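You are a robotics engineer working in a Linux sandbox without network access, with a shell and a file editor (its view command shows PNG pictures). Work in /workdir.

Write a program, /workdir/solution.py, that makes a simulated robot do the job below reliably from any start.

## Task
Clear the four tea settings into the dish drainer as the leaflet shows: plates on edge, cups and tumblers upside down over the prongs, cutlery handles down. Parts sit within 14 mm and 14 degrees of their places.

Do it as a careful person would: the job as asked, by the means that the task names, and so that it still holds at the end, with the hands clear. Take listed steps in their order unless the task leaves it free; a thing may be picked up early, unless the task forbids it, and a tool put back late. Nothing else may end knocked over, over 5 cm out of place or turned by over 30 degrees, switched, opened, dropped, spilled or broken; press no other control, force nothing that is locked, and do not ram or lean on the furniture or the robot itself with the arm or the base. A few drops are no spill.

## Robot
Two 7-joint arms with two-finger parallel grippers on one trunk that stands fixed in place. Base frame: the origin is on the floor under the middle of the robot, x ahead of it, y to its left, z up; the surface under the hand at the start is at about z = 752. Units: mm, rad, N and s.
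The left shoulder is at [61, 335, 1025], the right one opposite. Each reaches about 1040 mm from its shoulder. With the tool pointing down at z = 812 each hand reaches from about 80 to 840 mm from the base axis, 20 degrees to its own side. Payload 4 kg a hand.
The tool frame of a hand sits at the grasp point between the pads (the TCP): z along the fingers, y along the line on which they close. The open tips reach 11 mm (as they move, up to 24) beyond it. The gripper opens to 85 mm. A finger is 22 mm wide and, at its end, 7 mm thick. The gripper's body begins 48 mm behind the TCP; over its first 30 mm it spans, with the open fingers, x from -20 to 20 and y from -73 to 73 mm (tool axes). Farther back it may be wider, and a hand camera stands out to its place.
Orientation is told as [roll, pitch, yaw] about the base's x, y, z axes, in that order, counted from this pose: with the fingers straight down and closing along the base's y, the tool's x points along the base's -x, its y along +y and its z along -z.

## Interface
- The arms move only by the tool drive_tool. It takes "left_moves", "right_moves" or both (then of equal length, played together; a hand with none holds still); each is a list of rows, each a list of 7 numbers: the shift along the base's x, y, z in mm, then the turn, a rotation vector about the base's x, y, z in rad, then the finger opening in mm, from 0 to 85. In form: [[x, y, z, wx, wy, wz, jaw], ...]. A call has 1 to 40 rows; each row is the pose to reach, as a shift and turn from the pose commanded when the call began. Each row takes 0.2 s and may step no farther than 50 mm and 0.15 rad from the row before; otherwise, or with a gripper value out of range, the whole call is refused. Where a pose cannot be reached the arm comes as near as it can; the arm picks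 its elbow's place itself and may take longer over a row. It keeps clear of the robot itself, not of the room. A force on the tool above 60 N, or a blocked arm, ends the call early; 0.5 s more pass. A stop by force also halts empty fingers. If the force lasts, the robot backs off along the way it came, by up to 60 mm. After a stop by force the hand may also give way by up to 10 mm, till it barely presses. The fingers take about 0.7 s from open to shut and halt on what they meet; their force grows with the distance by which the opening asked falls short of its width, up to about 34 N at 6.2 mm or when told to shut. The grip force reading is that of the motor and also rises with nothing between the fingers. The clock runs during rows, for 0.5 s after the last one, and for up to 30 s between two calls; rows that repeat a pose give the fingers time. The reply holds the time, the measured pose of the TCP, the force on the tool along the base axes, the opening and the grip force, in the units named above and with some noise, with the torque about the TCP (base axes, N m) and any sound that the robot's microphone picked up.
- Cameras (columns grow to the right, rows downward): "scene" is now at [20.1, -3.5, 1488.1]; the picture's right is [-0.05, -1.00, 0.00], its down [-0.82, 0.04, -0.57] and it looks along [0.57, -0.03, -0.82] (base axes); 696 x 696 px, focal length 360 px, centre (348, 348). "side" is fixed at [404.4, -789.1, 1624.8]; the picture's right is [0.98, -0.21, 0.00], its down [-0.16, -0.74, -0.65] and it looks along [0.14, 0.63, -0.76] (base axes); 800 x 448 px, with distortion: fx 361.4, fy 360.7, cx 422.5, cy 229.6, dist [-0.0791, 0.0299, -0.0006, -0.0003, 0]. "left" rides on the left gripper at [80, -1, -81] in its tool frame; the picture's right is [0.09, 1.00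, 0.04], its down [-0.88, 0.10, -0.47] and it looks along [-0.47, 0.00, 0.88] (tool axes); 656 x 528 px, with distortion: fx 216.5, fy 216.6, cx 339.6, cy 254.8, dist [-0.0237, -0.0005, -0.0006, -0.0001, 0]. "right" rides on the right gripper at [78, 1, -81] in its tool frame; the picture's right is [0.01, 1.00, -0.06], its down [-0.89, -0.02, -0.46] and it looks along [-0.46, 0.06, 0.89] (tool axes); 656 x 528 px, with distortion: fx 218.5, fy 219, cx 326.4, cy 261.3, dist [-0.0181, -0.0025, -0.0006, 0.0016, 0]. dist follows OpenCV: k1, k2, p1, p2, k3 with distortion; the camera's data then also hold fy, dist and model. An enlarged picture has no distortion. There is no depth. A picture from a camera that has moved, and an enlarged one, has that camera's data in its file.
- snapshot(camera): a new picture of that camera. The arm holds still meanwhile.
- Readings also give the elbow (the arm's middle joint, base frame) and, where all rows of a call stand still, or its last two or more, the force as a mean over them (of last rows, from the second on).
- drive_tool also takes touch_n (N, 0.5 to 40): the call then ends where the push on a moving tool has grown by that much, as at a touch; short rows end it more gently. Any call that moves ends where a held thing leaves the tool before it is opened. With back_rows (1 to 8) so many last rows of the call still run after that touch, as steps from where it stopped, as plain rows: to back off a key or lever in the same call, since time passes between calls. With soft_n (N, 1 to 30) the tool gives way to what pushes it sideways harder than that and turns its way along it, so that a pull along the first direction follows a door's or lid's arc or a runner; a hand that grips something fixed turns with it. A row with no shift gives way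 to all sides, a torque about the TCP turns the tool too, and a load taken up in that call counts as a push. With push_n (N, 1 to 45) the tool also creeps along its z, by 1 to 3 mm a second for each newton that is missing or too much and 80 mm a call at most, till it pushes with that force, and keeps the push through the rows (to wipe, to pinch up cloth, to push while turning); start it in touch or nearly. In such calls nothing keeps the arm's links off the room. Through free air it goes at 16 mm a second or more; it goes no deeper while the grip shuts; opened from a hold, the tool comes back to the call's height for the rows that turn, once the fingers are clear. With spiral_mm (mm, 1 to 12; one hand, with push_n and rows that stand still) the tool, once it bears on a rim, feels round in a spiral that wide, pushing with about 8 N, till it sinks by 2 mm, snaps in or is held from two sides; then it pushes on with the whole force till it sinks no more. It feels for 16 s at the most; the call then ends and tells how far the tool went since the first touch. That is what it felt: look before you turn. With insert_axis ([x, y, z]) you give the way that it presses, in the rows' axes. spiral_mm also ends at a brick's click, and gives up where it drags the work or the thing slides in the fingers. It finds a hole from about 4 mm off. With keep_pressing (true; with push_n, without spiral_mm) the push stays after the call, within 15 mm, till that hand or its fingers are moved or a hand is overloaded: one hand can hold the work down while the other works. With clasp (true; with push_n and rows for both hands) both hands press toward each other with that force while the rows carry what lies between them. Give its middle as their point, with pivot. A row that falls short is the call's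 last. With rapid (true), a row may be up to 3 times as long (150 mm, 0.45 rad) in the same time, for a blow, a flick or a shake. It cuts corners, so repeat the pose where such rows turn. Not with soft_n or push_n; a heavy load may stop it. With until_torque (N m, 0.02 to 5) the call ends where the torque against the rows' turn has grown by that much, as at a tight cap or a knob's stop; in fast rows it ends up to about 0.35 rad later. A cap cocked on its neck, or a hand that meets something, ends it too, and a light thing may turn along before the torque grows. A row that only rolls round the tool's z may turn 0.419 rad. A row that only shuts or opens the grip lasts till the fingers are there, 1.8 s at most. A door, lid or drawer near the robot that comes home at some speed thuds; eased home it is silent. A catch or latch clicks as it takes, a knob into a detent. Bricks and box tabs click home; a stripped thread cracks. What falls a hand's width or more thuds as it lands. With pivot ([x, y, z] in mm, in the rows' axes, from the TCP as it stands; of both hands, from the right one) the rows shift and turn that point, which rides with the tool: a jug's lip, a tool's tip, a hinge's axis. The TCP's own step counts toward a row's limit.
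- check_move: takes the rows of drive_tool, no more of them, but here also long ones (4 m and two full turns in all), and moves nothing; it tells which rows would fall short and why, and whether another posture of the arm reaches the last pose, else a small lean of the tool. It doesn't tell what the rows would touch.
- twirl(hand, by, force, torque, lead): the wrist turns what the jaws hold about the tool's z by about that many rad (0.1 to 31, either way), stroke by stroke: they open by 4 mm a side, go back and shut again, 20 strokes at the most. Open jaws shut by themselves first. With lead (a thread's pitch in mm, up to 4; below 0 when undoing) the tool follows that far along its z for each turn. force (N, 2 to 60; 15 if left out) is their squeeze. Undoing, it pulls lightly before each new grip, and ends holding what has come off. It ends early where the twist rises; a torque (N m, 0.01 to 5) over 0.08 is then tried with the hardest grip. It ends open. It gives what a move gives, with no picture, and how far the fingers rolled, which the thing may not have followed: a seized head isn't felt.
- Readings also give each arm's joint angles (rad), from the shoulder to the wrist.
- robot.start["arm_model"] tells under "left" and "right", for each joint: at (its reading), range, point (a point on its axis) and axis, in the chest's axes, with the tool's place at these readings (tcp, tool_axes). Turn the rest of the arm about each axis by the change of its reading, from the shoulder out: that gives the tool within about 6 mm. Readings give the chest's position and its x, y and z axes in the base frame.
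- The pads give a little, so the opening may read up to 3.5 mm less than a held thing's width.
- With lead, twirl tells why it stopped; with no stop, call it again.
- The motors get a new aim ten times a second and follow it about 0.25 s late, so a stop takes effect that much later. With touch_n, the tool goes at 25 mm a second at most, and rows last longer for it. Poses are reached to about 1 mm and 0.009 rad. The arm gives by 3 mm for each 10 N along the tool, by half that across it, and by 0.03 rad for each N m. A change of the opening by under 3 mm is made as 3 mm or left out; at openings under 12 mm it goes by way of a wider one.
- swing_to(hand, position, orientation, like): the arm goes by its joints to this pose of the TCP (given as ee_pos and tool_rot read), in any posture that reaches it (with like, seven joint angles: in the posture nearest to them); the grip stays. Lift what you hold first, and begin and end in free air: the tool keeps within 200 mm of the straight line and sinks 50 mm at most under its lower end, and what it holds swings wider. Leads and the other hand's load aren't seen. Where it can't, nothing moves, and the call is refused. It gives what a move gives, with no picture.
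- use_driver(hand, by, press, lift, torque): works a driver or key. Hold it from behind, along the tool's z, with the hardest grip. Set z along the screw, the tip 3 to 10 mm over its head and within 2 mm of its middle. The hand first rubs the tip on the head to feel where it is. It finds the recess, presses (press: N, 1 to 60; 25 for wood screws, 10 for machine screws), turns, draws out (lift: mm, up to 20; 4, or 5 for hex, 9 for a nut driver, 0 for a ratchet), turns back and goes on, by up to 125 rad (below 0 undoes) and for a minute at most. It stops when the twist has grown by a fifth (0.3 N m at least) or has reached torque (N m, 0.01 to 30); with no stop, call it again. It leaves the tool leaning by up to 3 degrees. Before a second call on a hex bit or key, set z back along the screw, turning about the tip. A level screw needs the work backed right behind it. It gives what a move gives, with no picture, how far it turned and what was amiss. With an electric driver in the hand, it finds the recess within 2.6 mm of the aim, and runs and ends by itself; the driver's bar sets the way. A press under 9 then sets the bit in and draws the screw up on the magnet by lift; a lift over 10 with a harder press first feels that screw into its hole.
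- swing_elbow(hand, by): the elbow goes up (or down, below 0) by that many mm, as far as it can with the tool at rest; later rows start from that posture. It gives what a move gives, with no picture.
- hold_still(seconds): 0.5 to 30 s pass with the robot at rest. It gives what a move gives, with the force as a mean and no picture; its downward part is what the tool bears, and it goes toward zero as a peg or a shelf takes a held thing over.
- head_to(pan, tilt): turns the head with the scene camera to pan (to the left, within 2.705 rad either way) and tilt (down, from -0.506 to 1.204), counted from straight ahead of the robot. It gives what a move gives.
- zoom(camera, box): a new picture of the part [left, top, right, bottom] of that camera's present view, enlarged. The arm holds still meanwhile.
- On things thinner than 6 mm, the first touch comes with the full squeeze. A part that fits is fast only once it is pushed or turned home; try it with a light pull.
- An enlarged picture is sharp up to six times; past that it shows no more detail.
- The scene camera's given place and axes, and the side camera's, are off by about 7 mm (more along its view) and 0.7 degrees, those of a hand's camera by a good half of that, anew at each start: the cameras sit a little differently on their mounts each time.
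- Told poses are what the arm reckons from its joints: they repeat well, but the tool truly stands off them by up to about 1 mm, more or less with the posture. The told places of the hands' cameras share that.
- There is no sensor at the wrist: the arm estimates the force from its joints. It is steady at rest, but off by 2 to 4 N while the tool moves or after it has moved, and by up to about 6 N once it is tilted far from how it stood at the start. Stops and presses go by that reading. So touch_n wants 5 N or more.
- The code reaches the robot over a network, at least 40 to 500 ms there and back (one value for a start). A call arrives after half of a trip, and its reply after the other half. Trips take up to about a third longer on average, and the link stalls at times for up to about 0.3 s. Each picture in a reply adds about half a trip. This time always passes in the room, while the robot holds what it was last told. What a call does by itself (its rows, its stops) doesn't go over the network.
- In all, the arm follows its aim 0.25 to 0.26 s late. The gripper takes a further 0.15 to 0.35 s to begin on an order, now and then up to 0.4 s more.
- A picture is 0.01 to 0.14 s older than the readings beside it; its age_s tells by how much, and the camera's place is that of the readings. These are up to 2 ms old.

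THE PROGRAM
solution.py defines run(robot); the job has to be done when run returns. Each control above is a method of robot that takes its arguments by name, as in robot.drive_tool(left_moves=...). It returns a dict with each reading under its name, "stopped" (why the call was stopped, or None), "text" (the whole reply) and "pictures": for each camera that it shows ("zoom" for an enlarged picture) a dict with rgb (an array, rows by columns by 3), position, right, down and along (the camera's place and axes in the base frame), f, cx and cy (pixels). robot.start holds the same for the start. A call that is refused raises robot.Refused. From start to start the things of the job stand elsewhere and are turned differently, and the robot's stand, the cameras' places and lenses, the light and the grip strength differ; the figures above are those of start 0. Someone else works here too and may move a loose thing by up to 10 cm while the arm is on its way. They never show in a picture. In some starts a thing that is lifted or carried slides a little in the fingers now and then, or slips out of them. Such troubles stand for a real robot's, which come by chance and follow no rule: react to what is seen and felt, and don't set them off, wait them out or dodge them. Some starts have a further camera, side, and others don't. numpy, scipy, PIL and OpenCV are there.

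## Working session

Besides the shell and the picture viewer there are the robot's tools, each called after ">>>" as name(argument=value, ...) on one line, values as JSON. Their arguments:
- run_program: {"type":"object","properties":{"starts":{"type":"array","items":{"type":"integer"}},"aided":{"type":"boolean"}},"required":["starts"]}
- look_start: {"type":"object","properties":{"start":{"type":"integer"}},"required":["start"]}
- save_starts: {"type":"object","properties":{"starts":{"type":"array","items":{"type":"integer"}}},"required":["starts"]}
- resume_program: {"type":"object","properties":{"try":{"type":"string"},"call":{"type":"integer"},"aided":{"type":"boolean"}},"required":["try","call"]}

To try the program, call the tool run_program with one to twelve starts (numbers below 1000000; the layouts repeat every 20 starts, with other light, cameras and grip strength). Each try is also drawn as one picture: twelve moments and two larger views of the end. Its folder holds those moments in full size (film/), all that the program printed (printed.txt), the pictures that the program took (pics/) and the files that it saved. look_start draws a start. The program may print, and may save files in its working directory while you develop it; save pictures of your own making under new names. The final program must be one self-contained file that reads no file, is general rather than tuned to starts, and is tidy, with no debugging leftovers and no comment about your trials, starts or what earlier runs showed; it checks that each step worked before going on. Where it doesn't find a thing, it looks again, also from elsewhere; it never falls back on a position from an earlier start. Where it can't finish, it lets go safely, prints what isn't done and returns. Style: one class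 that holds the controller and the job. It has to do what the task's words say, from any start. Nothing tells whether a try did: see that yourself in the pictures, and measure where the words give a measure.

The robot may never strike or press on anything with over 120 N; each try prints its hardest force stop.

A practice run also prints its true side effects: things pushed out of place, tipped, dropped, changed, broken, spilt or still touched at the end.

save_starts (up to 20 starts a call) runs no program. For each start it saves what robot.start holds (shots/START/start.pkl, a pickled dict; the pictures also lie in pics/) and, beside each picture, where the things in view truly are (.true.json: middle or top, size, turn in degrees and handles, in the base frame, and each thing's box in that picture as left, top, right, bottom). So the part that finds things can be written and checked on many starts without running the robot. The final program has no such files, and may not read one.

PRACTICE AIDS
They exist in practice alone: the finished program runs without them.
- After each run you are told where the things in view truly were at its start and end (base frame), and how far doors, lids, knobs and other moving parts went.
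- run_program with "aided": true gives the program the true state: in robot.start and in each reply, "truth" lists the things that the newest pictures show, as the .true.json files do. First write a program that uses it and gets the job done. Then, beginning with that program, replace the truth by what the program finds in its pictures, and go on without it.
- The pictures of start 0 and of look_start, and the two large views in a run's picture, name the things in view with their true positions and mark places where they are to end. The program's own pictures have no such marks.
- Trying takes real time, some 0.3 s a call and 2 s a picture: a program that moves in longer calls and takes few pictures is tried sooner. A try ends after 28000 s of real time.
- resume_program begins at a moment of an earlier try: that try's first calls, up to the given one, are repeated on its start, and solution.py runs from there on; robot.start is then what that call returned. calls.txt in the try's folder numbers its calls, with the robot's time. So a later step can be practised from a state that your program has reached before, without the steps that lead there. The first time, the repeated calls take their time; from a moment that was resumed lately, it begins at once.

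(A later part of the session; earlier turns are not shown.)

>>> run_program(starts=[21,22,23,24,25,26,27,28,29,40,41,42], aided=true)

```text
start 21: the program ran to its end; ended at 1481 s after 982 calls; force stops 0; side effects: none; picture: runs/019_start21/film.png
truly, at the start (base frame, mm): dish drainer middle [506.0, 2.0, 791.0], turned -97.0 degrees; blue cake plate middle [387.0, 323.0, 753.0], turned -60.0 degrees; cake fork middle [377.0, 340.0, 765.0], turned 30.0 degrees; coffee spoon middle [392.0, 316.0, 762.0], turned -147.0 degrees; blue cup middle [439.0, 519.0, 770.0], turned -10.0 degrees; yellow tumbler middle [381.0, 468.0, 781.0], turned 120.0 degrees; blue cake plate middle [585.0, 320.0, 753.0], turned -124.0 degrees; cake fork middle [597.0, 336.0, 765.0], turned -34.0 degrees; coffee spoon middle [574.0, 300.0, 763.0], turned 146.0 degrees; blue cup middle [442.0, -492.0, 770.0], turned -25.0 degrees; yellow tumbler middle [619.0, 505.0, 781.0], turned 85.0 degrees; blue cake plate middle [345.0, -305.0, 753.0], turned 74.0 degrees; cake fork middle [339.0, -324.0, 765.0], turned 164.0 degrees; coffee spoon middle [350.0, -282.0, 763.0], turned -16.0 degrees; blue cup middle [350.0, -448.0, 770.0], turned -108.0 degrees; yellow tumbler middle [534.0, 515.0, 781.0], turned -91.0 degrees
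truly, at the end (base frame, mm): dish drainer middle [506.0, 2.0, 791.0], turned -97.0 degrees; blue cake plate middle [579.0, 167.0, 831.0], turned -7.0 degrees; cake fork middle [451.0, 63.0, 819.0], turned 94.0 degrees; coffee spoon middle [405.0, 64.0, 812.0], turned 79.0 degrees; blue cup middle [583.0, -153.0, 780.0], turned -98.0 degrees; yellow tumbler middle [595.0, -56.0, 792.0], turned -157.0 degrees; blue cake plate middle [573.0, 120.0, 831.0], turned -6.0 degrees; cake fork middle [458.0, 106.0, 819.0], turned 77.0 degrees; coffee spoon middle [410.0, 107.0, 812.0], turned 91.0 degrees; blue cup middle [453.0, -136.0, 780.0], turned -99.0 degrees; yellow tumbler middle [468.0, -39.0, 792.0], turned -55.0 degrees; blue cake plate middle [567.0, 74.0, 831.0], turned 176.0 degrees; cake fork middle [467.0, 192.0, 819.0], turned 79.0 degrees; coffee spoon middle [421.0, 193.0, 812.0], turned 83.0 degrees; blue cup middle [389.0, -128.0, 780.0], turned -97.0 degrees; yellow tumbler middle [532.0, -48.0, 792.0], turned -56.0 degrees
Trouble: a fork does not sit in its place
Trouble: a plate did not go down into its place
Trouble: a plate did not go down into its place
Trouble: a plate does not sit in its place
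Trouble: a plate did not go down into its place
All four settings are in the drainer.

start 22: the program ran to its end; ended at 1653 s after 1046 calls; force stops 1, the hardest at 68 N; side effects: none; picture: runs/019_start22/film.png
truly, at the start (base frame, mm): dish drainer middle [547.0, -59.0, 794.0], turned -99.0 degrees; blue cake plate middle [501.0, 285.0, 755.0], turned -66.0 degrees; cake fork middle [493.0, 303.0, 767.0], turned 24.0 degrees; coffee spoon middle [510.0, 269.0, 765.0], turned -156.0 degrees; blue cup middle [445.0, 430.0, 773.0], turned 111.0 degrees; yellow tumbler middle [701.0, -514.0, 784.0], turned 125.0 degrees; blue cake plate middle [683.0, 267.0, 755.0], turned -104.0 degrees; cake fork middle [688.0, 287.0, 767.0], turned -17.0 degrees; coffee spoon middle [678.0, 246.0, 765.0], turned -14.0 degrees; blue cup middle [678.0, 434.0, 773.0], turned 53.0 degrees; yellow tumbler middle [768.0, 428.0, 784.0], turned 87.0 degrees; blue cake plate middle [427.0, -364.0, 755.0], turned 168.0 degrees; cake fork middle [447.0, -368.0, 767.0], turned -101.0 degrees; coffee spoon middle [406.0, -359.0, 765.0], turned -102.0 degrees; blue cup middle [521.0, 411.0, 773.0], turned -109.0 degrees; yellow tumbler middle [515.0, -509.0, 784.0], turned -85.0 degrees
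truly, at the end (base frame, mm): dish drainer middle [547.0, -59.0, 794.0], turned -99.0 degrees; blue cake plate middle [628.0, 109.0, 836.0], turned -10.0 degrees; cake fork middle [493.0, 7.0, 823.0], turned 79.0 degrees; coffee spoon middle [444.0, 10.0, 816.0], turned 80.0 degrees; blue cup middle [619.0, -223.0, 783.0], turned -103.0 degrees; yellow tumbler middle [396.0, -458.0, 784.0], turned 9.0 degrees; blue cake plate middle [621.0, 61.0, 836.0], turned 177.0 degrees; cake fork middle [500.0, 51.0, 823.0], turned 77.0 degrees; coffee spoon middle [451.0, 54.0, 816.0], turned 86.0 degrees; blue cup middle [488.0, -201.0, 783.0], turned -105.0 degrees; yellow tumbler middle [638.0, -122.0, 795.0], turned 153.0 degrees; blue cake plate middle [613.0, 13.0, 836.0], turned -17.0 degrees; cake fork middle [515.0, 139.0, 823.0], turned 76.0 degrees; coffee spoon middle [466.0, 142.0, 816.0], turned 80.0 degrees; blue cup middle [555.0, -212.0, 783.0], turned -100.0 degrees; yellow tumbler middle [378.0, -527.0, 768.0], turned 4.0 degrees
Trouble: a spoon slipped out of the right hand
Trouble: no hand gets at a spoon
Trouble: no hand gets at a spoon
Trouble: no hand gets at a spoon
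Trouble: no hand gets at a spoon
Trouble: no hand gets at a spoon
Trouble: no hand gets at a spoon
Trouble: no hand gets at a spoon
Trouble: a tumbler did not go down into its place
Trouble: a tumbler did not go down into its place
Trouble: a tumbler did not go down into its place
Trouble: a tumbler did not go down into its place
Trouble: a tumbler did not go down into its place
Trouble: a tumbler did not go down into its place
Trouble: a tumbler did not go down into its place
Trouble: a tumbler did not go down into its place
Trouble: the grip missed a tumbler
Trouble: something is no longer where it was
Trouble: a tumbler did not go down into its place
Trouble: a tumbler did not go down into its place
Trouble: a tumbler did not go down into its place
Trouble: a tumbler did not go down into its place
Trouble: a tumbler did not go down into its place
Trouble: a tumbler did not go down into its place
Not in the drainer: spoon, tumbler, tumbler

start 23: the program ran to its end; ended at 1369 s after 897 calls; force stops 0; side effects: none; picture: runs/019_start23/film.png
truly, at the start (base frame, mm): dish drainer middle [602.0, -10.0, 798.0], turned -94.0 degrees; blue cake plate middle [582.0, 302.0, 761.0], turned -68.0 degrees; cake fork middle [575.0, 320.0, 772.0], turned 22.0 degrees; coffee spoon middle [589.0, 283.0, 770.0], turned 19.0 degrees; blue cup middle [443.0, -519.0, 777.0], turned -169.0 degrees; yellow tumbler middle [746.0, 427.0, 789.0], turned 82.0 degrees; blue cake plate middle [775.0, 285.0, 761.0], turned -132.0 degrees; cake fork middle [788.0, 300.0, 772.0], turned -42.0 degrees; coffee spoon middle [761.0, 268.0, 771.0], turned 138.0 degrees; blue cup middle [610.0, 444.0, 777.0], turned 42.0 degrees; yellow tumbler middle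 [828.0, 460.0, 789.0], turned 36.0 degrees; blue cake plate middle [504.0, -328.0, 761.0], turned -84.0 degrees; cake fork middle [502.0, -309.0, 771.0], turned -5.0 degrees; coffee spoon middle [506.0, -348.0, 770.0], turned 6.0 degrees; blue cup middle [655.0, -498.0, 777.0], turned 123.0 degrees; yellow tumbler middle [518.0, 477.0, 789.0], turned -132.0 degrees
truly, at the end (base frame, mm): dish drainer middle [602.0, -10.0, 798.0], turned -94.0 degrees; blue cake plate middle [666.0, 156.0, 838.0], turned -147.0 degrees; cake fork middle [546.0, 48.0, 826.0], turned 75.0 degrees; coffee spoon middle [500.0, 47.0, 819.0], turned 90.0 degrees; blue cup middle [493.0, -145.0, 788.0], turned -97.0 degrees; yellow tumbler middle [631.0, -58.0, 799.0], turned 143.0 degrees; blue cake plate middle [662.0, 109.0, 838.0], turned 173.0 degrees; cake fork middle [551.0, 90.0, 826.0], turned 93.0 degrees; coffee spoon middle [504.0, 89.0, 818.0], turned 84.0 degrees; blue cup middle [688.0, -160.0, 788.0], turned -95.0 degrees; yellow tumbler middle [567.0, -54.0, 799.0], turned -2.0 degrees; blue cake plate middle [659.0, 64.0, 838.0], turned 5.0 degrees; cake fork middle [557.0, 175.0, 825.0], turned 79.0 degrees; coffee spoon middle [511.0, 174.0, 819.0], turned 87.0 degrees; blue cup middle [623.0, -157.0, 788.0], turned -96.0 degrees; yellow tumbler middle [693.0, -62.0, 799.0], turned -156.0 degrees
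Trouble: something is no longer where it was
All four settings are in the drainer.

start 24: the program ran to its end; ended at 1623 s after 977 calls; force stops 0; side effects: none; picture: runs/019_start24/film.png
truly, at the start (base frame, mm): dish drainer middle [546.0, 9.0, 799.0], turned -81.0 degrees; blue cake plate middle [490.0, 320.0, 759.0], turned -75.0 degrees; cake fork middle [485.0, 340.0, 771.0], turned 15.0 degrees; coffee spoon middle [496.0, 299.0, 770.0], turned 21.0 degrees; blue cup middle [435.0, 526.0, 777.0], turned 108.0 degrees; yellow tumbler middle [535.0, 489.0, 789.0], turned 92.0 degrees; blue cake plate middle [683.0, 334.0, 759.0], turned -117.0 degrees; cake fork middle [693.0, 352.0, 771.0], turned -27.0 degrees; coffee spoon middle [674.0, 315.0, 770.0], turned -27.0 degrees; blue cup middle [631.0, 464.0, 777.0], turned 44.0 degrees; yellow tumbler middle [724.0, 475.0, 789.0], turned 53.0 degrees; blue cake plate middle [435.0, -330.0, 759.0], turned -91.0 degrees; cake fork middle [435.0, -309.0, 771.0], turned -1.0 degrees; coffee spoon middle [435.0, -351.0, 770.0], turned -1.0 degrees; blue cup middle [569.0, -454.0, 777.0], turned 89.0 degrees; yellow tumbler middle [389.0, -442.0, 789.0], turned -142.0 degrees
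truly, at the end (base frame, mm): dish drainer middle [546.0, 9.0, 799.0], turned -81.0 degrees; blue cake plate middle [573.0, 195.0, 841.0], turned -23.0 degrees; cake fork middle [475.0, 55.0, 828.0], turned 76.0 degrees; coffee spoon middle [429.0, 43.0, 821.0], turned 102.0 degrees; blue cup middle [669.0, -127.0, 788.0], turned -82.0 degrees; yellow tumbler middle [573.0, 271.0, 773.0], turned 20.0 degrees; blue cake plate middle [580.0, 147.0, 842.0], turned -172.0 degrees; cake fork middle [576.0, 160.0, 768.0], turned -92.0 degrees; coffee spoon middle [423.0, 88.0, 821.0], turned 99.0 degrees; blue cup middle [602.0, -135.0, 788.0], turned -81.0 degrees; yellow tumbler middle [654.0, -23.0, 800.0], turned -85.0 degrees; blue cake plate middle [587.0, 98.0, 841.0], turned -105.0 degrees; cake fork middle [455.0, 188.0, 828.0], turned 90.0 degrees; coffee spoon middle [408.0, 176.0, 821.0], turned 99.0 degrees; blue cup middle [534.0, -145.0, 788.0], turned -82.0 degrees; yellow tumbler middle [451.0, -54.0, 800.0], turned 61.0 degrees
Trouble: a fork slipped out of the left hand
Trouble: the grip missed a fork
Trouble: the grip missed a fork
Trouble: the grip missed a fork
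Trouble: a fork slipped out of the left hand
Trouble: no hand gets at a fork
Trouble: no hand gets at a fork
Trouble: no hand gets at a fork
Trouble: a fork does not sit in its place
Trouble: the fingers did not get round a fork
Trouble: something is no longer where it was
Trouble: no hand gets at a fork
Trouble: no hand gets at a fork
Trouble: no hand gets at a fork
Trouble: no hand gets at a fork
Trouble: no hand gets at a fork
Trouble: no hand gets at a fork
Trouble: a tumbler slipped out of the left hand
Trouble: something is no longer where it was
Trouble: no hand gets at a tumbler
Trouble: no hand gets at a tumbler
Trouble: no hand gets at a tumbler
Trouble: no hand gets at a tumbler
Trouble: no hand gets at a tumbler
Trouble: no hand gets at a tumbler
Trouble: no hand gets at a tumbler
Not in the drainer: fork, fork, tumbler

start 25: the program ran to its end; ended at 1353 s after 890 calls; force stops 0; side effects: none; picture: runs/019_start25/film.png
truly, at the start (base frame, mm): dish drainer middle [543.0, 35.0, 808.0], turned -91.0 degrees; blue cake plate middle [402.0, 347.0, 770.0], turned -77.0 degrees; cake fork middle [398.0, 366.0, 782.0], turned 13.0 degrees; coffee spoon middle [407.0, 331.0, 779.0], turned -167.0 degrees; blue cup middle [570.0, 513.0, 787.0], turned -49.0 degrees; yellow tumbler middle [476.0, 489.0, 798.0], turned 105.0 degrees; blue cake plate middle [603.0, 343.0, 770.0], turned -115.0 degrees; cake fork middle [611.0, 361.0, 782.0], turned -25.0 degrees; coffee spoon middle [594.0, 321.0, 780.0], turned 155.0 degrees; blue cup middle [668.0, 529.0, 787.0], turned -33.0 degrees; yellow tumbler middle [344.0, 469.0, 798.0], turned 68.0 degrees; blue cake plate middle [417.0, -273.0, 770.0], turned -110.0 degrees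; cake fork middle [424.0, -255.0, 782.0], turned -20.0 degrees; coffee spoon middle [409.0, -292.0, 780.0], turned -20.0 degrees; blue cup middle [370.0, -458.0, 787.0], turned -108.0 degrees; yellow tumbler middle [482.0, -474.0, 798.0], turned -97.0 degrees
truly, at the end (base frame, mm): dish drainer middle [543.0, 35.0, 808.0], turned -91.0 degrees; blue cake plate middle [596.0, 206.0, 848.0], turned 0.0 degrees; cake fork middle [481.0, 89.0, 836.0], turned 89.0 degrees; coffee spoon middle [435.0, 85.0, 829.0], turned 88.0 degrees; blue cup middle [636.0, -106.0, 797.0], turned -89.0 degrees; yellow tumbler middle [572.0, -11.0, 809.0], turned 33.0 degrees; blue cake plate middle [596.0, 159.0, 848.0], turned -179.0 degrees; cake fork middle [481.0, 132.0, 836.0], turned 88.0 degrees; coffee spoon middle [436.0, 128.0, 829.0], turned 87.0 degrees; blue cup middle [570.0, -106.0, 797.0], turned -91.0 degrees; yellow tumbler middle [637.0, -11.0, 809.0], turned -98.0 degrees; blue cake plate middle [595.0, 113.0, 849.0], turned 5.0 degrees; cake fork middle [484.0, 218.0, 836.0], turned 86.0 degrees; coffee spoon middle [438.0, 214.0, 829.0], turned 91.0 degrees; blue cup middle [443.0, -105.0, 797.0], turned -91.0 degrees; yellow tumbler middle [442.0, -10.0, 809.0], turned 56.0 degrees
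All four settings are in the drainer.

start 26: the program ran to its end; ended at 1543 s after 981 calls; force stops 0; side effects: none; picture: runs/019_start26/film.png
truly, at the start (base frame, mm): dish drainer middle [515.0, -94.0, 789.0], turned -91.0 degrees; blue cake plate middle [357.0, 262.0, 751.0], turned -84.0 degrees; cake fork middle [355.0, 282.0, 763.0], turned 6.0 degrees; coffee spoon middle [360.0, 246.0, 761.0], turned -174.0 degrees; blue cup middle [569.0, -564.0, 768.0], turned 93.0 degrees; yellow tumbler middle [424.0, 360.0, 779.0], turned 123.0 degrees; blue cake plate middle [561.0, 267.0, 751.0], turned -94.0 degrees; cake fork middle [563.0, 287.0, 763.0], turned -4.0 degrees; coffee spoon middle [561.0, 244.0, 761.0], turned 176.0 degrees; blue cup middle [502.0, 397.0, 768.0], turned 83.0 degrees; yellow tumbler middle [572.0, 388.0, 779.0], turned 120.0 degrees; blue cake plate middle [413.0, -386.0, 751.0], turned -88.0 degrees; cake fork middle [413.0, -366.0, 763.0], turned 2.0 degrees; coffee spoon middle [413.0, -406.0, 761.0], turned 2.0 degrees; blue cup middle [496.0, -574.0, 768.0], turned 71.0 degrees; yellow tumbler middle [290.0, 385.0, 779.0], turned -103.0 degrees
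truly, at the end (base frame, mm): dish drainer middle [515.0, -94.0, 789.0], turned -91.0 degrees; blue cake plate middle [569.0, 77.0, 829.0], turned -1.0 degrees; cake fork middle [455.0, -39.0, 817.0], turned 85.0 degrees; coffee spoon middle [408.0, -43.0, 810.0], turned 87.0 degrees; blue cup middle [557.0, -238.0, 778.0], turned -90.0 degrees; yellow tumbler middle [547.0, -142.0, 790.0], turned 120.0 degrees; blue cake plate middle [568.0, 30.0, 830.0], turned 168.0 degrees; cake fork middle [456.0, 4.0, 817.0], turned 85.0 degrees; coffee spoon middle [408.0, 0.0, 810.0], turned 87.0 degrees; blue cup middle [610.0, -242.0, 778.0], turned -91.0 degrees; yellow tumbler middle [482.0, -140.0, 790.0], turned 173.0 degrees; blue cake plate middle [568.0, -16.0, 829.0], turned 7.0 degrees; cake fork middle [457.0, 90.0, 817.0], turned 88.0 degrees; coffee spoon middle [410.0, 86.0, 810.0], turned 87.0 degrees; blue cup middle [480.0, -240.0, 778.0], turned -91.0 degrees; yellow tumbler middle [612.0, -144.0, 790.0], turned 61.0 degrees
Trouble: a spoon does not sit in its place
Trouble: a spoon slipped out of the left hand
Trouble: a spoon does not sit in its place
Trouble: something is no longer where it was
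Trouble: no hand gets at a spoon
Trouble: no hand gets at a spoon
Trouble: no hand gets at a spoon
Trouble: no hand gets at a spoon
Trouble: no hand gets at a spoon
Trouble: no hand gets at a spoon
Trouble: a cup slipped out of the right hand
Trouble: a cup has turned in the fingers
Not in the drainer: spoon

start 27: the program ran to its end; ended at 1699 s after 935 calls; force stops 0; side effects: none; picture: runs/019_start27/film.png
truly, at the start (base frame, mm): dish drainer middle [657.0, -59.0, 802.0], turned -92.0 degrees; blue cake plate middle [556.0, 253.0, 765.0], turned -75.0 degrees; cake fork middle [551.0, 272.0, 776.0], turned 15.0 degrees; coffee spoon middle [561.0, 237.0, 774.0], turned -165.0 degrees; blue cup middle [779.0, -531.0, 782.0], turned -83.0 degrees; yellow tumbler middle [716.0, 389.0, 793.0], turned 123.0 degrees; blue cake plate middle [766.0, 248.0, 765.0], turned -91.0 degrees; cake fork middle [766.0, 268.0, 776.0], turned -1.0 degrees; coffee spoon middle [765.0, 228.0, 774.0], turned -7.0 degrees; blue cup middle [622.0, 387.0, 782.0], turned 38.0 degrees; yellow tumbler middle [804.0, 386.0, 793.0], turned 89.0 degrees; blue cake plate middle [566.0, -389.0, 765.0], turned -93.0 degrees; cake fork middle [568.0, -370.0, 776.0], turned -3.0 degrees; coffee spoon middle [565.0, -410.0, 774.0], turned -3.0 degrees; blue cup middle [542.0, -540.0, 782.0], turned -95.0 degrees; yellow tumbler middle [623.0, -538.0, 793.0], turned -104.0 degrees
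truly, at the end (base frame, mm): dish drainer middle [658.0, -59.0, 802.0], turned -92.0 degrees; blue cake plate middle [717.0, 111.0, 843.0], turned 177.0 degrees; cake fork middle [599.0, -3.0, 831.0], turned 77.0 degrees; coffee spoon middle [552.0, -6.0, 823.0], turned 83.0 degrees; blue cup middle [549.0, -465.0, 782.0], turned -83.0 degrees; yellow tumbler middle [687.0, -107.0, 803.0], turned -66.0 degrees; blue cake plate middle [714.0, 64.0, 843.0], turned 177.0 degrees; cake fork middle [600.0, 40.0, 831.0], turned 72.0 degrees; coffee spoon middle [554.0, 37.0, 823.0], turned 88.0 degrees; blue cup middle [749.0, -209.0, 792.0], turned -94.0 degrees; yellow tumbler middle [621.0, -104.0, 803.0], turned -152.0 degrees; blue cake plate middle [712.0, 17.0, 844.0], turned 177.0 degrees; cake fork middle [604.0, 126.0, 831.0], turned 90.0 degrees; coffee spoon middle [557.0, 124.0, 823.0], turned 88.0 degrees; blue cup middle [553.0, -202.0, 792.0], turned -94.0 degrees; yellow tumbler middle [557.0, -102.0, 803.0], turned 64.0 degrees
Trouble: a cup slipped out of the left hand
Trouble: a cup can't be passed to the other hand
Trouble: a cup can't be passed to the other hand
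Trouble: a cup can't be passed to the other hand
Trouble: a cup can't be passed to the other hand
Trouble: a cup can't be passed to the other hand
Trouble: a cup can't be passed to the other hand
Trouble: a cup can't be passed to the other hand
Trouble: a cup can't be passed to the other hand
Not in the drainer: cup

start 28: the program ran to its end; ended at 1549 s after 938 calls; force stops 0; side effects: none; picture: runs/019_start28/film.png
truly, at the start (base frame, mm): dish drainer middle [590.0, 90.0, 790.0], turned -86.0 degrees; blue cake plate middle [466.0, 386.0, 752.0], turned -176.0 degrees; cake fork middle [486.0, 387.0, 764.0], turned -87.0 degrees; coffee spoon middle [451.0, 384.0, 762.0], turned 94.0 degrees; blue cup middle [750.0, 614.0, 769.0], turned 9.0 degrees; yellow tumbler middle [657.0, -370.0, 781.0], turned 118.0 degrees; blue cake plate middle [662.0, 396.0, 752.0], turned -118.0 degrees; cake fork middle [671.0, 413.0, 764.0], turned -28.0 degrees; coffee spoon middle [652.0, 374.0, 762.0], turned 152.0 degrees; blue cup middle [580.0, -348.0, 769.0], turned -166.0 degrees; yellow tumbler middle [607.0, 544.0, 781.0], turned 81.0 degrees; blue cake plate middle [487.0, -242.0, 752.0], turned 89.0 degrees; cake fork middle [486.0, -262.0, 764.0], turned 175.0 degrees; coffee spoon middle [488.0, -221.0, 762.0], turned 179.0 degrees; blue cup middle [500.0, -375.0, 769.0], turned -90.0 degrees; yellow tumbler middle [463.0, 522.0, 781.0], turned -100.0 degrees
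truly, at the end (base frame, mm): dish drainer middle [590.0, 90.0, 790.0], turned -86.0 degrees; blue cake plate middle [632.0, 268.0, 831.0], turned -174.0 degrees; cake fork middle [523.0, 140.0, 819.0], turned 96.0 degrees; coffee spoon middle [477.0, 132.0, 812.0], turned 88.0 degrees; blue cup middle [633.0, -57.0, 780.0], turned -89.0 degrees; yellow tumbler middle [493.0, 35.0, 791.0], turned -164.0 degrees; blue cake plate middle [635.0, 220.0, 832.0], turned -175.0 degrees; cake fork middle [523.0, 184.0, 819.0], turned 86.0 degrees; coffee spoon middle [474.0, 176.0, 812.0], turned 94.0 degrees; blue cup middle [566.0, -60.0, 780.0], turned -86.0 degrees; yellow tumbler middle [627.0, 44.0, 791.0], turned -97.0 degrees; blue cake plate middle [638.0, 173.0, 832.0], turned 13.0 degrees; cake fork middle [517.0, 271.0, 819.0], turned 91.0 degrees; coffee spoon middle [470.0, 264.0, 812.0], turned 96.0 degrees; blue cup middle [500.0, -64.0, 780.0], turned -86.0 degrees; yellow tumbler middle [693.0, 47.0, 791.0], turned 73.0 degrees
Trouble: a fork does not sit in its place
Trouble: the grip missed a cup
Trouble: the left hand did not get hold of a cup
Trouble: a cup has turned in the fingers
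All four settings are in the drainer.

start 29: the program ran to its end; ended at 1618 s after 966 calls; force stops 0; side effects: none; picture: runs/019_start29/film.png
truly, at the start (base frame, mm): dish drainer middle [479.0, -72.0, 802.0], turned -90.0 degrees; blue cake plate middle [366.0, 255.0, 763.0], turned 24.0 degrees; cake fork middle [347.0, 247.0, 775.0], turned 114.0 degrees; coffee spoon middle [383.0, 263.0, 773.0], turned -66.0 degrees; blue cup middle [671.0, -520.0, 780.0], turned 156.0 degrees; yellow tumbler middle [420.0, 408.0, 792.0], turned 114.0 degrees; blue cake plate middle [545.0, 250.0, 763.0], turned -102.0 degrees; cake fork middle [549.0, 270.0, 775.0], turned -12.0 degrees; coffee spoon middle [544.0, 238.0, 772.0], turned 164.0 degrees; blue cup middle [515.0, 450.0, 780.0], turned 89.0 degrees; yellow tumbler middle [602.0, 440.0, 792.0], turned 85.0 degrees; blue cake plate middle [401.0, -404.0, 763.0], turned -84.0 degrees; cake fork middle [399.0, -384.0, 775.0], turned 6.0 degrees; coffee spoon middle [403.0, -425.0, 773.0], turned 6.0 degrees; blue cup middle [507.0, -507.0, 780.0], turned 60.0 degrees; yellow tumbler middle [416.0, -539.0, 792.0], turned -92.0 degrees
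truly, at the end (base frame, mm): dish drainer middle [479.0, -72.0, 802.0], turned -90.0 degrees; blue cake plate middle [533.0, 105.0, 843.0], turned 116.0 degrees; cake fork middle [416.0, -16.0, 831.0], turned 88.0 degrees; coffee spoon middle [368.0, -21.0, 823.0], turned 91.0 degrees; blue cup middle [390.0, -501.0, 780.0], turned -158.0 degrees; yellow tumbler middle [514.0, -120.0, 803.0], turned -163.0 degrees; blue cake plate middle [533.0, 57.0, 843.0], turned -5.0 degrees; cake fork middle [416.0, 28.0, 830.0], turned 89.0 degrees; coffee spoon middle [368.0, 23.0, 823.0], turned 93.0 degrees; blue cup middle [580.0, -222.0, 791.0], turned -92.0 degrees; yellow tumbler middle [445.0, -121.0, 803.0], turned -144.0 degrees; blue cake plate middle [532.0, 9.0, 845.0], turned -1.0 degrees; cake fork middle [417.0, 117.0, 831.0], turned 86.0 degrees; coffee spoon middle [368.0, 112.0, 823.0], turned 89.0 degrees; blue cup middle [377.0, -221.0, 791.0], turned -91.0 degrees; yellow tumbler middle [376.0, -122.0, 803.0], turned -8.0 degrees
Trouble: a cup has turned in the fingers
Trouble: a cup can't be passed to the other hand
Trouble: a cup can't be passed to the other hand
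Trouble: a cup can't be passed to the other hand
Trouble: a cup did not go down into its place
Trouble: a cup did not go down into its place
Trouble: a cup did not go down into its place
Trouble: a cup did not go down into its place
Not in the drainer: cup

start 40: the program ran to its end; ended at 1370 s after 893 calls; force stops 0; side effects: none; picture: runs/019_start40/film.png
truly, at the start (base frame, mm): dish drainer middle [557.0, -53.0, 799.0], turned -97.0 degrees; blue cake plate middle [429.0, 254.0, 762.0], turned -62.0 degrees; cake fork middle [420.0, 272.0, 773.0], turned 28.0 degrees; coffee spoon middle [438.0, 240.0, 771.0], turned -152.0 degrees; blue cup middle [680.0, 407.0, 778.0], turned -129.0 degrees; yellow tumbler middle [666.0, -493.0, 790.0], turned 95.0 degrees; blue cake plate middle [616.0, 276.0, 762.0], turned -94.0 degrees; cake fork middle [618.0, 295.0, 773.0], turned -4.0 degrees; coffee spoon middle [616.0, 253.0, 772.0], turned 176.0 degrees; blue cup middle [591.0, 414.0, 778.0], turned 96.0 degrees; yellow tumbler middle [572.0, -491.0, 790.0], turned 59.0 degrees; blue cake plate middle [500.0, -371.0, 762.0], turned 3.0 degrees; cake fork middle [480.0, -372.0, 773.0], turned 93.0 degrees; coffee spoon middle [520.0, -370.0, 771.0], turned 93.0 degrees; blue cup middle [444.0, -531.0, 778.0], turned -103.0 degrees; yellow tumbler middle [389.0, 454.0, 790.0], turned -93.0 degrees
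truly, at the end (base frame, mm): dish drainer middle [557.0, -53.0, 799.0], turned -97.0 degrees; blue cake plate middle [629.0, 109.0, 839.0], turned -7.0 degrees; cake fork middle [505.0, 7.0, 826.0], turned 79.0 degrees; coffee spoon middle [458.0, 8.0, 820.0], turned 82.0 degrees; blue cup middle [507.0, -191.0, 789.0], turned -97.0 degrees; yellow tumbler middle [519.0, -95.0, 800.0], turned -170.0 degrees; blue cake plate middle [623.0, 63.0, 839.0], turned 0.0 degrees; cake fork middle [509.0, 49.0, 826.0], turned 75.0 degrees; coffee spoon middle [463.0, 50.0, 820.0], turned 82.0 degrees; blue cup middle [571.0, -199.0, 789.0], turned -97.0 degrees; yellow tumbler middle [455.0, -87.0, 800.0], turned -155.0 degrees; blue cake plate middle [611.0, -29.0, 839.0], turned -10.0 degrees; cake fork middle [519.0, 134.0, 827.0], turned 82.0 degrees; coffee spoon middle [471.0, 135.0, 819.0], turned 82.0 degrees; blue cup middle [443.0, -182.0, 789.0], turned -97.0 degrees; yellow tumbler middle [647.0, -110.0, 800.0], turned 146.0 degrees
Trouble: something is no longer where it was
Trouble: something is no longer where it was
Trouble: something is no longer where it was
All four settings are in the drainer.

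start 41: the program ran to its end; ended at 1895 s after 972 calls; force stops 0; side effects: none; picture: runs/019_start41/film.png
truly, at the start (base frame, mm): dish drainer middle [506.0, 2.0, 791.0], turned -97.0 degrees; blue cake plate middle [387.0, 323.0, 753.0], turned -60.0 degrees; cake fork middle [377.0, 340.0, 765.0], turned 30.0 degrees; coffee spoon middle [392.0, 316.0, 762.0], turned -147.0 degrees; blue cup middle [439.0, 519.0, 770.0], turned -10.0 degrees; yellow tumbler middle [381.0, 468.0, 781.0], turned 120.0 degrees; blue cake plate middle [585.0, 320.0, 753.0], turned -124.0 degrees; cake fork middle [597.0, 336.0, 765.0], turned -34.0 degrees; coffee spoon middle [574.0, 300.0, 763.0], turned 146.0 degrees; blue cup middle [442.0, -492.0, 770.0], turned -25.0 degrees; yellow tumbler middle [619.0, 505.0, 781.0], turned 85.0 degrees; blue cake plate middle [345.0, -305.0, 753.0], turned 74.0 degrees; cake fork middle [339.0, -324.0, 765.0], turned 164.0 degrees; coffee spoon middle [350.0, -282.0, 763.0], turned -16.0 degrees; blue cup middle [350.0, -448.0, 770.0], turned -108.0 degrees; yellow tumbler middle [534.0, 515.0, 781.0], turned -91.0 degrees
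truly, at the end (base frame, mm): dish drainer middle [506.0, 2.0, 791.0], turned -97.0 degrees; blue cake plate middle [579.0, 167.0, 832.0], turned -8.0 degrees; cake fork middle [452.0, 63.0, 819.0], turned 77.0 degrees; coffee spoon middle [405.0, 64.0, 812.0], turned 83.0 degrees; blue cup middle [583.0, -153.0, 780.0], turned -98.0 degrees; yellow tumbler middle [597.0, -57.0, 792.0], turned 16.0 degrees; blue cake plate middle [573.0, 120.0, 831.0], turned 174.0 degrees; cake fork middle [457.0, 106.0, 819.0], turned 77.0 degrees; coffee spoon middle [411.0, 107.0, 812.0], turned 85.0 degrees; blue cup middle [454.0, -137.0, 780.0], turned -97.0 degrees; yellow tumbler middle [531.0, -49.0, 792.0], turned -142.0 degrees; blue cake plate middle [567.0, 74.0, 831.0], turned 172.0 degrees; cake fork middle [469.0, 192.0, 819.0], turned 84.0 degrees; coffee spoon middle [421.0, 193.0, 812.0], turned 86.0 degrees; blue cup middle [389.0, -129.0, 780.0], turned -97.0 degrees; yellow tumbler middle [466.0, -41.0, 792.0], turned -6.0 degrees
Trouble: a spoon slipped out of the right hand
Trouble: a tumbler slipped out of the left hand
Trouble: something is no longer where it was
All four settings are in the drainer.

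start 42: the program ran to its end; ended at 1558 s after 888 calls; force stops 0; side effects: none; picture: runs/019_start42/film.png
truly, at the start (base frame, mm): dish drainer middle [547.0, -59.0, 794.0], turned -99.0 degrees; blue cake plate middle [501.0, 285.0, 755.0], turned -66.0 degrees; cake fork middle [493.0, 303.0, 767.0], turned 24.0 degrees; coffee spoon middle [510.0, 269.0, 765.0], turned -156.0 degrees; blue cup middle [445.0, 430.0, 773.0], turned 111.0 degrees; yellow tumbler middle [701.0, -514.0, 784.0], turned 125.0 degrees; blue cake plate middle [683.0, 267.0, 755.0], turned -104.0 degrees; cake fork middle [688.0, 287.0, 767.0], turned -17.0 degrees; coffee spoon middle [678.0, 246.0, 765.0], turned -14.0 degrees; blue cup middle [678.0, 434.0, 773.0], turned 53.0 degrees; yellow tumbler middle [768.0, 428.0, 784.0], turned 87.0 degrees; blue cake plate middle [427.0, -364.0, 755.0], turned 168.0 degrees; cake fork middle [447.0, -368.0, 767.0], turned -101.0 degrees; coffee spoon middle [406.0, -359.0, 765.0], turned -102.0 degrees; blue cup middle [521.0, 411.0, 773.0], turned -109.0 degrees; yellow tumbler middle [515.0, -509.0, 784.0], turned -85.0 degrees
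truly, at the end (base frame, mm): dish drainer middle [547.0, -59.0, 794.0], turned -99.0 degrees; blue cake plate middle [628.0, 109.0, 836.0], turned -10.0 degrees; cake fork middle [493.0, 7.0, 822.0], turned 73.0 degrees; coffee spoon middle [445.0, 9.0, 816.0], turned 79.0 degrees; blue cup middle [623.0, -223.0, 783.0], turned -100.0 degrees; yellow tumbler middle [571.0, -113.0, 795.0], turned 147.0 degrees; blue cake plate middle [605.0, -35.0, 836.0], turned 174.0 degrees; cake fork middle [501.0, 51.0, 823.0], turned 76.0 degrees; coffee spoon middle [452.0, 54.0, 816.0], turned 84.0 degrees; blue cup middle [489.0, -202.0, 783.0], turned -100.0 degrees; yellow tumbler middle [639.0, -123.0, 795.0], turned 153.0 degrees; blue cake plate middle [620.0, 61.0, 836.0], turned -12.0 degrees; cake fork middle [515.0, 139.0, 823.0], turned 73.0 degrees; coffee spoon middle [466.0, 142.0, 816.0], turned 80.0 degrees; blue cup middle [555.0, -213.0, 783.0], turned -102.0 degrees; yellow tumbler middle [504.0, -104.0, 795.0], turned 25.0 degrees
Trouble: the grip missed a plate
Trouble: something is no longer where it was
All four settings are in the drainer.
```

```bash
cd /workdir; for s in 22 24 26 27 41; do echo "=== $s"; grep -n -B6 -A5 "TROUBLE.*slipped" runs/019_start$s/log.txt | cut -c1-230 | sed -e "s/'box.*//" -e "s/'size': \[[^]]*\],//"; done
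```

```text
=== 22
83- 269   v50 refit spoon 0.83 [ 664. -413.  766.] y-152 t2 d [ 0.   0.2  0.   0.   0.  -0.6]
84- 269 pick right handle cost 0.0 z [ 0.  0. -1.] jaw 19 [-0.4  0.9 -0.6  1.1  0.5  1.2  0.4]
85- 272   v51 refit spoon 0.81 [ 664. -413.  766.] y-152 t2 d [ 0.2 -0.1  0.   0.   0.  -0. ]
86- 276 gripped 6.4 want 6.0 [-0.6, 1.3, -0.5]
87- 279 meet cost 3.5 [ 0.1  0.4 -0.2  1.7 -0.8  1.  -1.4] [-0.1  0.3 -0.3  1.5 -0.7  1.3 -1.5]
88- 285    short: right stopped in row 25 (right hand): the held thing left the tool; the commanded pose is now the measured one [-22.1  47.7  18.8   0.1   0.2  -0.2] [-0.2  0.5 -0.5  1.6 -0.5  1.  -1.3] ['clock: 284.6', "right jo
89: 285 TROUBLE a spoon slipped out of the right hand
90- 287        {'name': 'coffee spoon', 'centre': [444.0, 10.0, 816.0],  'yaw': 80.0, 'tilt': 95, 'foot_top_z': [755.0, 877.0], 'handles': [[444.0, 8.0, 799.0]]}
91- 287        {'name': 'coffee spoon', 'centre': [451.0, 54.0, 816.0],  'yaw': 87.0, 'tilt': 94, 'foot_top_z': [755.0, 877.0], 'handles': [[451.0, 52.0, 799.0]]}
92- 287        {'name': 'coffee spoon', 'centre': [466.0, 142.0, 816.0],  'yaw': 81.0, 'tilt': 96, 'foot_top_z': [755.0, 877.0], 'handles': [[466.0, 140.0, 799.0]]}
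93- 287 ===== spoon 1
94- 296   v53 found spoon 0.58 [411. -30. 774.] y77 t20
=== 24
116- 414   v70 refit fork 0.86 [695. 352. 771.] y-27 t2 | err [2.2 0.1 0.5] y-27 t9  [-0.3 -0.4  5. ] d [ 0.3 -0.7  0.  -0.  -0.   0.1]
117- 414 pick left handle cost 0.1 z [-0.  0. -1.] jaw 19 [-0.2  1.  -0.5  0.9  0.5  1.3  0.3]
118- 418   v71 refit plate 0.86 [684. 335. 759.] y-0 t0 | err [1.1 1.  0.1] y-117 t0   d [-0.3  0.9  0.   0.   0.  -0. ]
119- 418   v71 refit fork 0.82 [695. 353. 771.] y-27 t2 | err [1.6 0.7 0.5] y-27 t9  [-0.2 -0.4  5. ] d [-0.6  0.6  0.   0.   0.  -0.1]
120- 422 gripped 5.9 want 6.0 [-0.5, -1.5, 1.5]
121- 425    short: left stopped in row 3 (left hand): the held thing left the tool; the commanded pose is now the measured one [-0.1 -0.1 -1.   0.   0.  -0. ] [-0.3  1.  -0.7  0.9  0.6  1.4  0.2] ['clock: 424.8', "left joints allo
122: 425 TROUBLE a fork slipped out of the left hand
123- 428        {'name': 'cake fork', 'centre': [475.0, 55.0, 828.0],  'yaw': 76.0, 'tilt': 93, 'foot_top_z': [760.0, 897.0], 'handles': [[475.0, 51.0, 809.0]]}
124- 428        {'name': 'cake fork', 'centre': [644.0, 373.0, 770.0],  'yaw': -27.0, 'tilt': 10, 'foot_top_z': [750.0, 790.0], 'handles': [[627.0, 382.0, 771.0]]}
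125- 428        {'name': 'cake fork', 'centre': [435.0, -309.0, 771.0],  'yaw': -1.0, 'tilt': 9, 'foot_top_z': [759.0, 784.0], 'handles': [[416.0, -309.0, 770.0]]}
126- 428 ===== fork 1
127- 431   v73 refit tumbler 0.73 [725. 474. 789.] y0 t0 | err [ 1.3 -1.1  0.1] y53 t0   d [ 0.  -1.5  0.   0.   0.   0. ]
--
185- 633   v102 refit fork 0.93 [649. 380. 767.] y-37 t12 | err [ 0.4  0.4 -2.7] y-37 t10  [2.  1.  8.4] d [ 1.7  2.5  0.  -0.   0.   5.5]
186- 633 pick left shallow cost 5.2 z [ 0.  0. -1.] jaw 19 [-0.4  0.8 -0.6  1.3  0.5  1.1  0.4]
187- 637   v103 refit fork 0.93 [649. 380. 767.] y-37 t12 | err [ 0.3  0.5 -2.7] y-37 t10  [2.  1.  8.4] d [-0.1  0.   0.  -0.   0.  -0. ]
188- 643 gripped 6.8 want 6.0 [-0.3, -0.6, 1.7]
189- 646 meet cost 2.8 [-0.4  0.9 -1.1  1.4 -0.3  1.2  1. ] [-0.5  0.9 -1.   1.1 -0.3  1.5  1. ]
190- 649    short: left stopped in row 11 (left hand): the held thing left the tool; the commanded pose is now the measured one [ -52.6 -132.9   55.7   -0.4    0.1   -0.2] [-0.6  0.9 -1.2  1.4  0.3  1.2  0.6] ['clock: 649.1', "lef
191: 649 TROUBLE a fork slipped out of the left hand
192- 652        {'name': 'cake fork', 'centre': [475.0, 55.0, 828.0],  'yaw': 76.0, 'tilt': 93, 'foot_top_z': [760.0, 897.0], 'handles': [[475.0, 51.0, 809.0]]}
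193- 652        {'name': 'cake fork', 'centre': [576.0, 159.0, 768.0],  'yaw': -91.0, 'tilt': 0, 'foot_top_z': [761.0, 776.0], 'handles': [[576.0, 178.0, 766.0]]}
194- 652        {'name': 'cake fork', 'centre': [455.0, 188.0, 828.0],  'yaw': 89.0, 'tilt': 94, 'foot_top_z': [760.0, 897.0], 'handles': [[456.0, 185.0, 809.0]]}
195- 652 ===== fork 5
196- 662   v105 found fork 0.49 [604. 242. 756.] y13 t149
--
368-1239   v206 refit tumbler 0.99 [536. 489. 789.] y0 t0 | err [0.5 0.5 0.1] y92 t0   d [-2.   0.2  0.   0.   0.  -0. ]
369-1239 pick left mouth cost 0.2 z [ 0.  0. -1.] jaw 68 [-0.4  0.6 -0.2  1.5  0.1  1.1  1.8]
370-1242   v207 refit tumbler 0.96 [535. 489. 789.] y0 t0 | err [0.3 0.2 0.1] y92 t0   d [-0.2 -0.2  0.   0.   0.  -0. ]
371-1248 gripped 47.7 want 48.0 [0.2, -0.8, 1.3]
372-1250 meet cost 2.7 [-0.6  1.1 -1.   1.9 -1.1  0.9  2. ] [-0.8  1.1 -1.   1.9 -1.   1.  -1.8]
373-1254    short: left stopped in row 7 (left hand): the held thing left the tool; the commanded pose is now the measured one [ -32.4 -294.3   22.5   -1.1    0.5    0.1] [-0.4  0.4 -0.1  1.6 -0.5  1.2  2. ] ['clock: 1254.5', "lef
374:1254 TROUBLE a tumbler slipped out of the left hand
375-1257        {'name': 'yellow tumbler', 'centre': [573.0, 271.0, 773.0],  'yaw': 20.0, 'tilt': 88, 'foot_top_z': [743.0, 802.0]}
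376-1257        {'name': 'yellow tumbler', 'centre': [724.0, 475.0, 789.0],  'yaw': 53.0, 'tilt': 0, 'foot_top_z': [750.0, 828.0]}
377-1257        {'name': 'yellow tumbler', 'centre': [389.0, -442.0, 789.0],  'yaw': -142.0, 'tilt': 0, 'foot_top_z': [750.0, 828.0]}
378-1257 ===== tumbler 1
379-1262   v209 found tumbler 0.53 [ 664. -465.  789.] y-0 t0
=== 26
64- 197   v41 refit plate 0.85 [562. 268. 751.] y-0 t0 | err [ 0.7  0.9 -0.1] y-94 t0   d [ 0.5 -0.2  0.   0.   0.  -0. ]
65- 197   v41 refit spoon 0.84 [560. 245. 761.] y176 t2 | err [-1.1  1.1  0.2] y176 t5  [-0.1 -0.7  2. ] d [-0.5  0.6  0.   0.  -0.   0.7]
66- 197 pick left handle cost 0.7 z [ 0. -0. -1.] jaw 19 [ 0.1  0.7 -0.2  1.6  0.1  0.9 -0.2]
67- 200   v42 refit plate 0.75 [562. 268. 751.] y-0 t0 | err [ 0.9  0.9 -0.1] y-94 t0   d [0.2 0.  0.  0.  0.  0. ]
68- 200   v42 refit spoon 0.81 [560. 245. 761.] y176 t2 | err [-1.4  1.1  0.2] y176 t5  [-0.1 -0.5  2. ] d [-0.3  0.1  0.   0.  -0.   0.2]
69- 204 gripped 5.7 want 6.0 [0.5, -0.4, 0.0]
70: 206 TROUBLE a spoon slipped out of the left hand
71- 208        {'name': 'coffee spoon', 'centre': [408.0, -43.0, 810.0],  'yaw': 87.0, 'tilt': 96, 'foot_top_z': [751.0, 868.0], 'handles': [[408.0, -45.0, 794.0]]}
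72- 208        {'name': 'coffee spoon', 'centre': [575.0, 247.0, 759.0],  'yaw': 172.0, 'tilt': 16, 'foot_top_z': [741.0, 776.0], 'handles': [[590.0, 245.0, 761.0]]}
73- 208        {'name': 'coffee spoon', 'centre': [413.0, -406.0, 761.0],  'yaw': 2.0, 'tilt': 2, 'foot_top_z': [753.0, 769.0], 'handles': [[397.0, -407.0, 761.0]]}
74- 208 ===== spoon 1
75- 211   v44 refit plate 0.69 [356. 263. 751.] y0 t0 | err [-1.   1.  -0.1] y-84 t0   d [-1.9 -0.1  0.   0.   0.   0. ]
--
346-1124 ===== cup 0
347-1129   v210 refit cup 0.88 [ 569. -564.  768.] y95 t0 | err [-0.3  0.1  0.2] y93 t0   d [-0.7  0.1  0.   0.   0.  -0. ]
348-1129 pick right mouth cost 0.0 z [ 0.  0. -1.] jaw 70 [-0.5  0.7 -0.1  1.3  0.1  1.1 -1.6]
349-1132   v211 refit cup 0.83 [ 567. -563.  768.] y95 t0 | err [-1.9  0.6  0.2] y93 t0   d [-1.6  0.5  0.   0.   0.  -0. ]
350-1137 gripped 48.7 want 49.9 [-0.6, -0.5, 0.1]
351-1140    short: right stopped in row 3 (right hand): the held thing left the tool; the commanded pose is now the measured one [-0.5 -0.5  0.5  0.   0.  -0. ] [-0.5  0.7 -0.1  1.3  0.1  1.1 -1.6] ['clock: 1139.7', "right joints 
352:1140 TROUBLE a cup slipped out of the right hand
353-1142        {'name': 'blue cup', 'centre': [568.0, -555.0, 768.0],  'yaw': 96.0, 'tilt': 0, 'foot_top_z': [742.0, 794.0]}
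354-1142        {'name': 'blue cup', 'centre': [610.0, -242.0, 778.0],  'yaw': -91.0, 'tilt': 180, 'foot_top_z': [752.0, 805.0]}
355-1142        {'name': 'blue cup', 'centre': [480.0, -240.0, 778.0],  'yaw': -91.0, 'tilt': 180, 'foot_top_z': [752.0, 805.0]}
356-1142 ===== cup 1
357-1151   v213 found cup 0.53 [ 569. -556.  768.] y97 t0 | err [ 1.5 -1.5  0.3] y96 t0  
=== 27
242- 936   v154 refit cup 0.87 [622. 387. 782.] y37 t0 | err [-0.4  0.3 -0. ] y38 t0   d [-3.8 -0.7  0.   0.   0.  -2.5]
243- 936 pick left mouth cost 0.1 z [ 0.  0. -1.] jaw 70 [-0.6  0.9 -1.   1.3  0.8  1.3 -1.1]
244- 940   v155 refit cup 0.88 [622. 387. 782.] y37 t0 | err [ 0.1  0.1 -0. ] y38 t0   d [ 0.5 -0.1  0.   0.   0.   0. ]
245- 945 gripped 48.8 want 49.7 [0.6, 0.8, 1.7]
246- 948    short: left stopped in row 3 (left hand): the held thing left the tool; the commanded pose is now the measured one [ 0.3 -0.1 -1.  -0.   0.  -0. ] [-0.6  0.9 -1.1  1.3  0.8  1.4 -1.1] ['clock: 947.7', "left joints allo
247- 948 meet cost 3.6 [-0.6  1.3 -1.3  1.6 -0.6  0.6 -1.2] [-0.8  1.3 -1.3  1.6 -0.5  0.7 -0.5]
248: 954 TROUBLE a cup slipped out of the left hand
249- 957        {'name': 'blue cup', 'centre': [779.0, -531.0, 782.0],  'yaw': -83.0, 'tilt': 0, 'foot_top_z': [755.0, 808.0]}
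250- 957        {'name': 'blue cup', 'centre': [586.0, 447.0, 775.0],  'yaw': 44.0, 'tilt': 89, 'foot_top_z': [735.0, 815.0]}
251- 957        {'name': 'blue cup', 'centre': [542.0, -540.0, 782.0],  'yaw': -95.0, 'tilt': 0, 'foot_top_z': [755.0, 808.0]}
252- 957 ===== cup 1
253-1045   v169 found cup 0.61 [576. 437. 787.] y-135 t88 | err [-10.1  -9.6  11.9] y44 t89  
=== 41
68- 250   v40 refit spoon 0.79 [ 353. -283.  764.] y-17 t2 | err [ 2.6 -0.7  0.6] y-16 t6  [0.5 1.5 2. ] d [1.4 0.1 0.  0.  0.  0.4]
69- 250 pick right handle cost 1.9 z [-0.2  0.1 -1. ] jaw 19 [-0.1  0.4 -0.2  2.1 -0.   0.9 -0.4]
70- 255   v41 refit plate 0.87 [ 346. -305.  753.] y-0 t0 | err [ 1.2 -0.3  0.3] y74 t0   d [-0.2  0.2  0.   0.   0.   0. ]
71- 255   v41 refit spoon 0.66 [ 353. -283.  764.] y-16 t2 | err [ 2.7 -1.   0.6] y-16 t6  [0.4 1.4 2. ] d [ 0.1 -0.2  0.  -0.  -0.   0.1]
72- 259 gripped 6.3 want 6.0 [-0.1, 1.8, 1.1]
73- 262    short: right stopped in row 3 (right hand): the held thing left the tool; the commanded pose is now the measured one [ 0.5 -0.2 -0.1  0.   0.   0. ] [-0.4  0.4 -0.6  2.   0.1  0.9 -0.6] ['clock: 262.5', "right joints al
74: 262 TROUBLE a spoon slipped out of the right hand
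75- 266        {'name': 'coffee spoon', 'centre': [405.0, 64.0, 812.0],  'yaw': 84.0, 'tilt': 95, 'foot_top_z': [753.0, 871.0], 'handles': [[405.0, 63.0, 796.0]]}
76- 266        {'name': 'coffee spoon', 'centre': [411.0, 107.0, 812.0],  'yaw': 83.0, 'tilt': 95, 'foot_top_z': [753.0, 871.0], 'handles': [[411.0, 106.0, 796.0]]}
77- 266        {'name': 'coffee spoon', 'centre': [321.0, -272.0, 761.0],  'yaw': -30.0, 'tilt': 11, 'foot_top_z': [745.0, 778.0], 'handles': [[307.0, -264.0, 764.0]]}
78- 266 ===== spoon 1
79- 271   v43 refit cup 0.63 [ 351. -448.  771.] y-107 t0 | err [0.9 0.5 0.6] y-108 t0   d [-0.3  0.7  0.   0.   0.  -2.5]
--
332-1393   v208 refit tumbler 0.97 [534. 515. 782.] y-0 t0 | err [ 0.4 -0.3  1.2] y-91 t0   d [-0.2 -0.2  0.   0.   0.  -0. ]
333-1393 pick left mouth cost 0.1 z [ 0.  0. -1.] jaw 66 [-0.5  0.6 -0.2  1.5  0.1  1.1  2.1]
334-1398   v209 refit tumbler 0.94 [535. 515. 782.] y-0 t0 | err [ 0.6 -0.3  1.2] y-91 t0   d [ 0.2 -0.   0.   0.   0.  -0. ]
335-1404 gripped 46.2 want 46.2 [-2.2, 1.7, 2.6]
336-1406 meet cost 3.2 [-0.5  0.9 -0.6  2.1 -1.4  1.2  0.7] [-0.3  0.8 -0.1  2.  -1.3  1.6  0.2]
337-1411    short: left stopped in row 4 (left hand): the held thing left the tool; the commanded pose is now the measured one [ -76.8 -413.4   99.6   -0.8    1.7    1.4] [-0.4  0.5 -0.   1.5 -0.2  1.1  2. ] ['clock: 1410.6', "lef
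338:1417 TROUBLE a tumbler slipped out of the left hand
339-1420        {'name': 'yellow tumbler', 'centre': [597.0, -57.0, 792.0],  'yaw': 16.0, 'tilt': 180, 'foot_top_z': [754.0, 829.0]}
340-1420        {'name': 'yellow tumbler', 'centre': [619.0, 505.0, 781.0],  'yaw': 85.0, 'tilt': 0, 'foot_top_z': [744.0, 819.0]}
341-1420        {'name': 'yellow tumbler', 'centre': [539.0, 361.0, 766.0],  'yaw': -10.0, 'tilt': 88, 'foot_top_z': [738.0, 794.0]}
342-1420 ===== tumbler 1
343-1431   v211 found tumbler 0.37 [ 617. -465.  782.] y-0 t0
```

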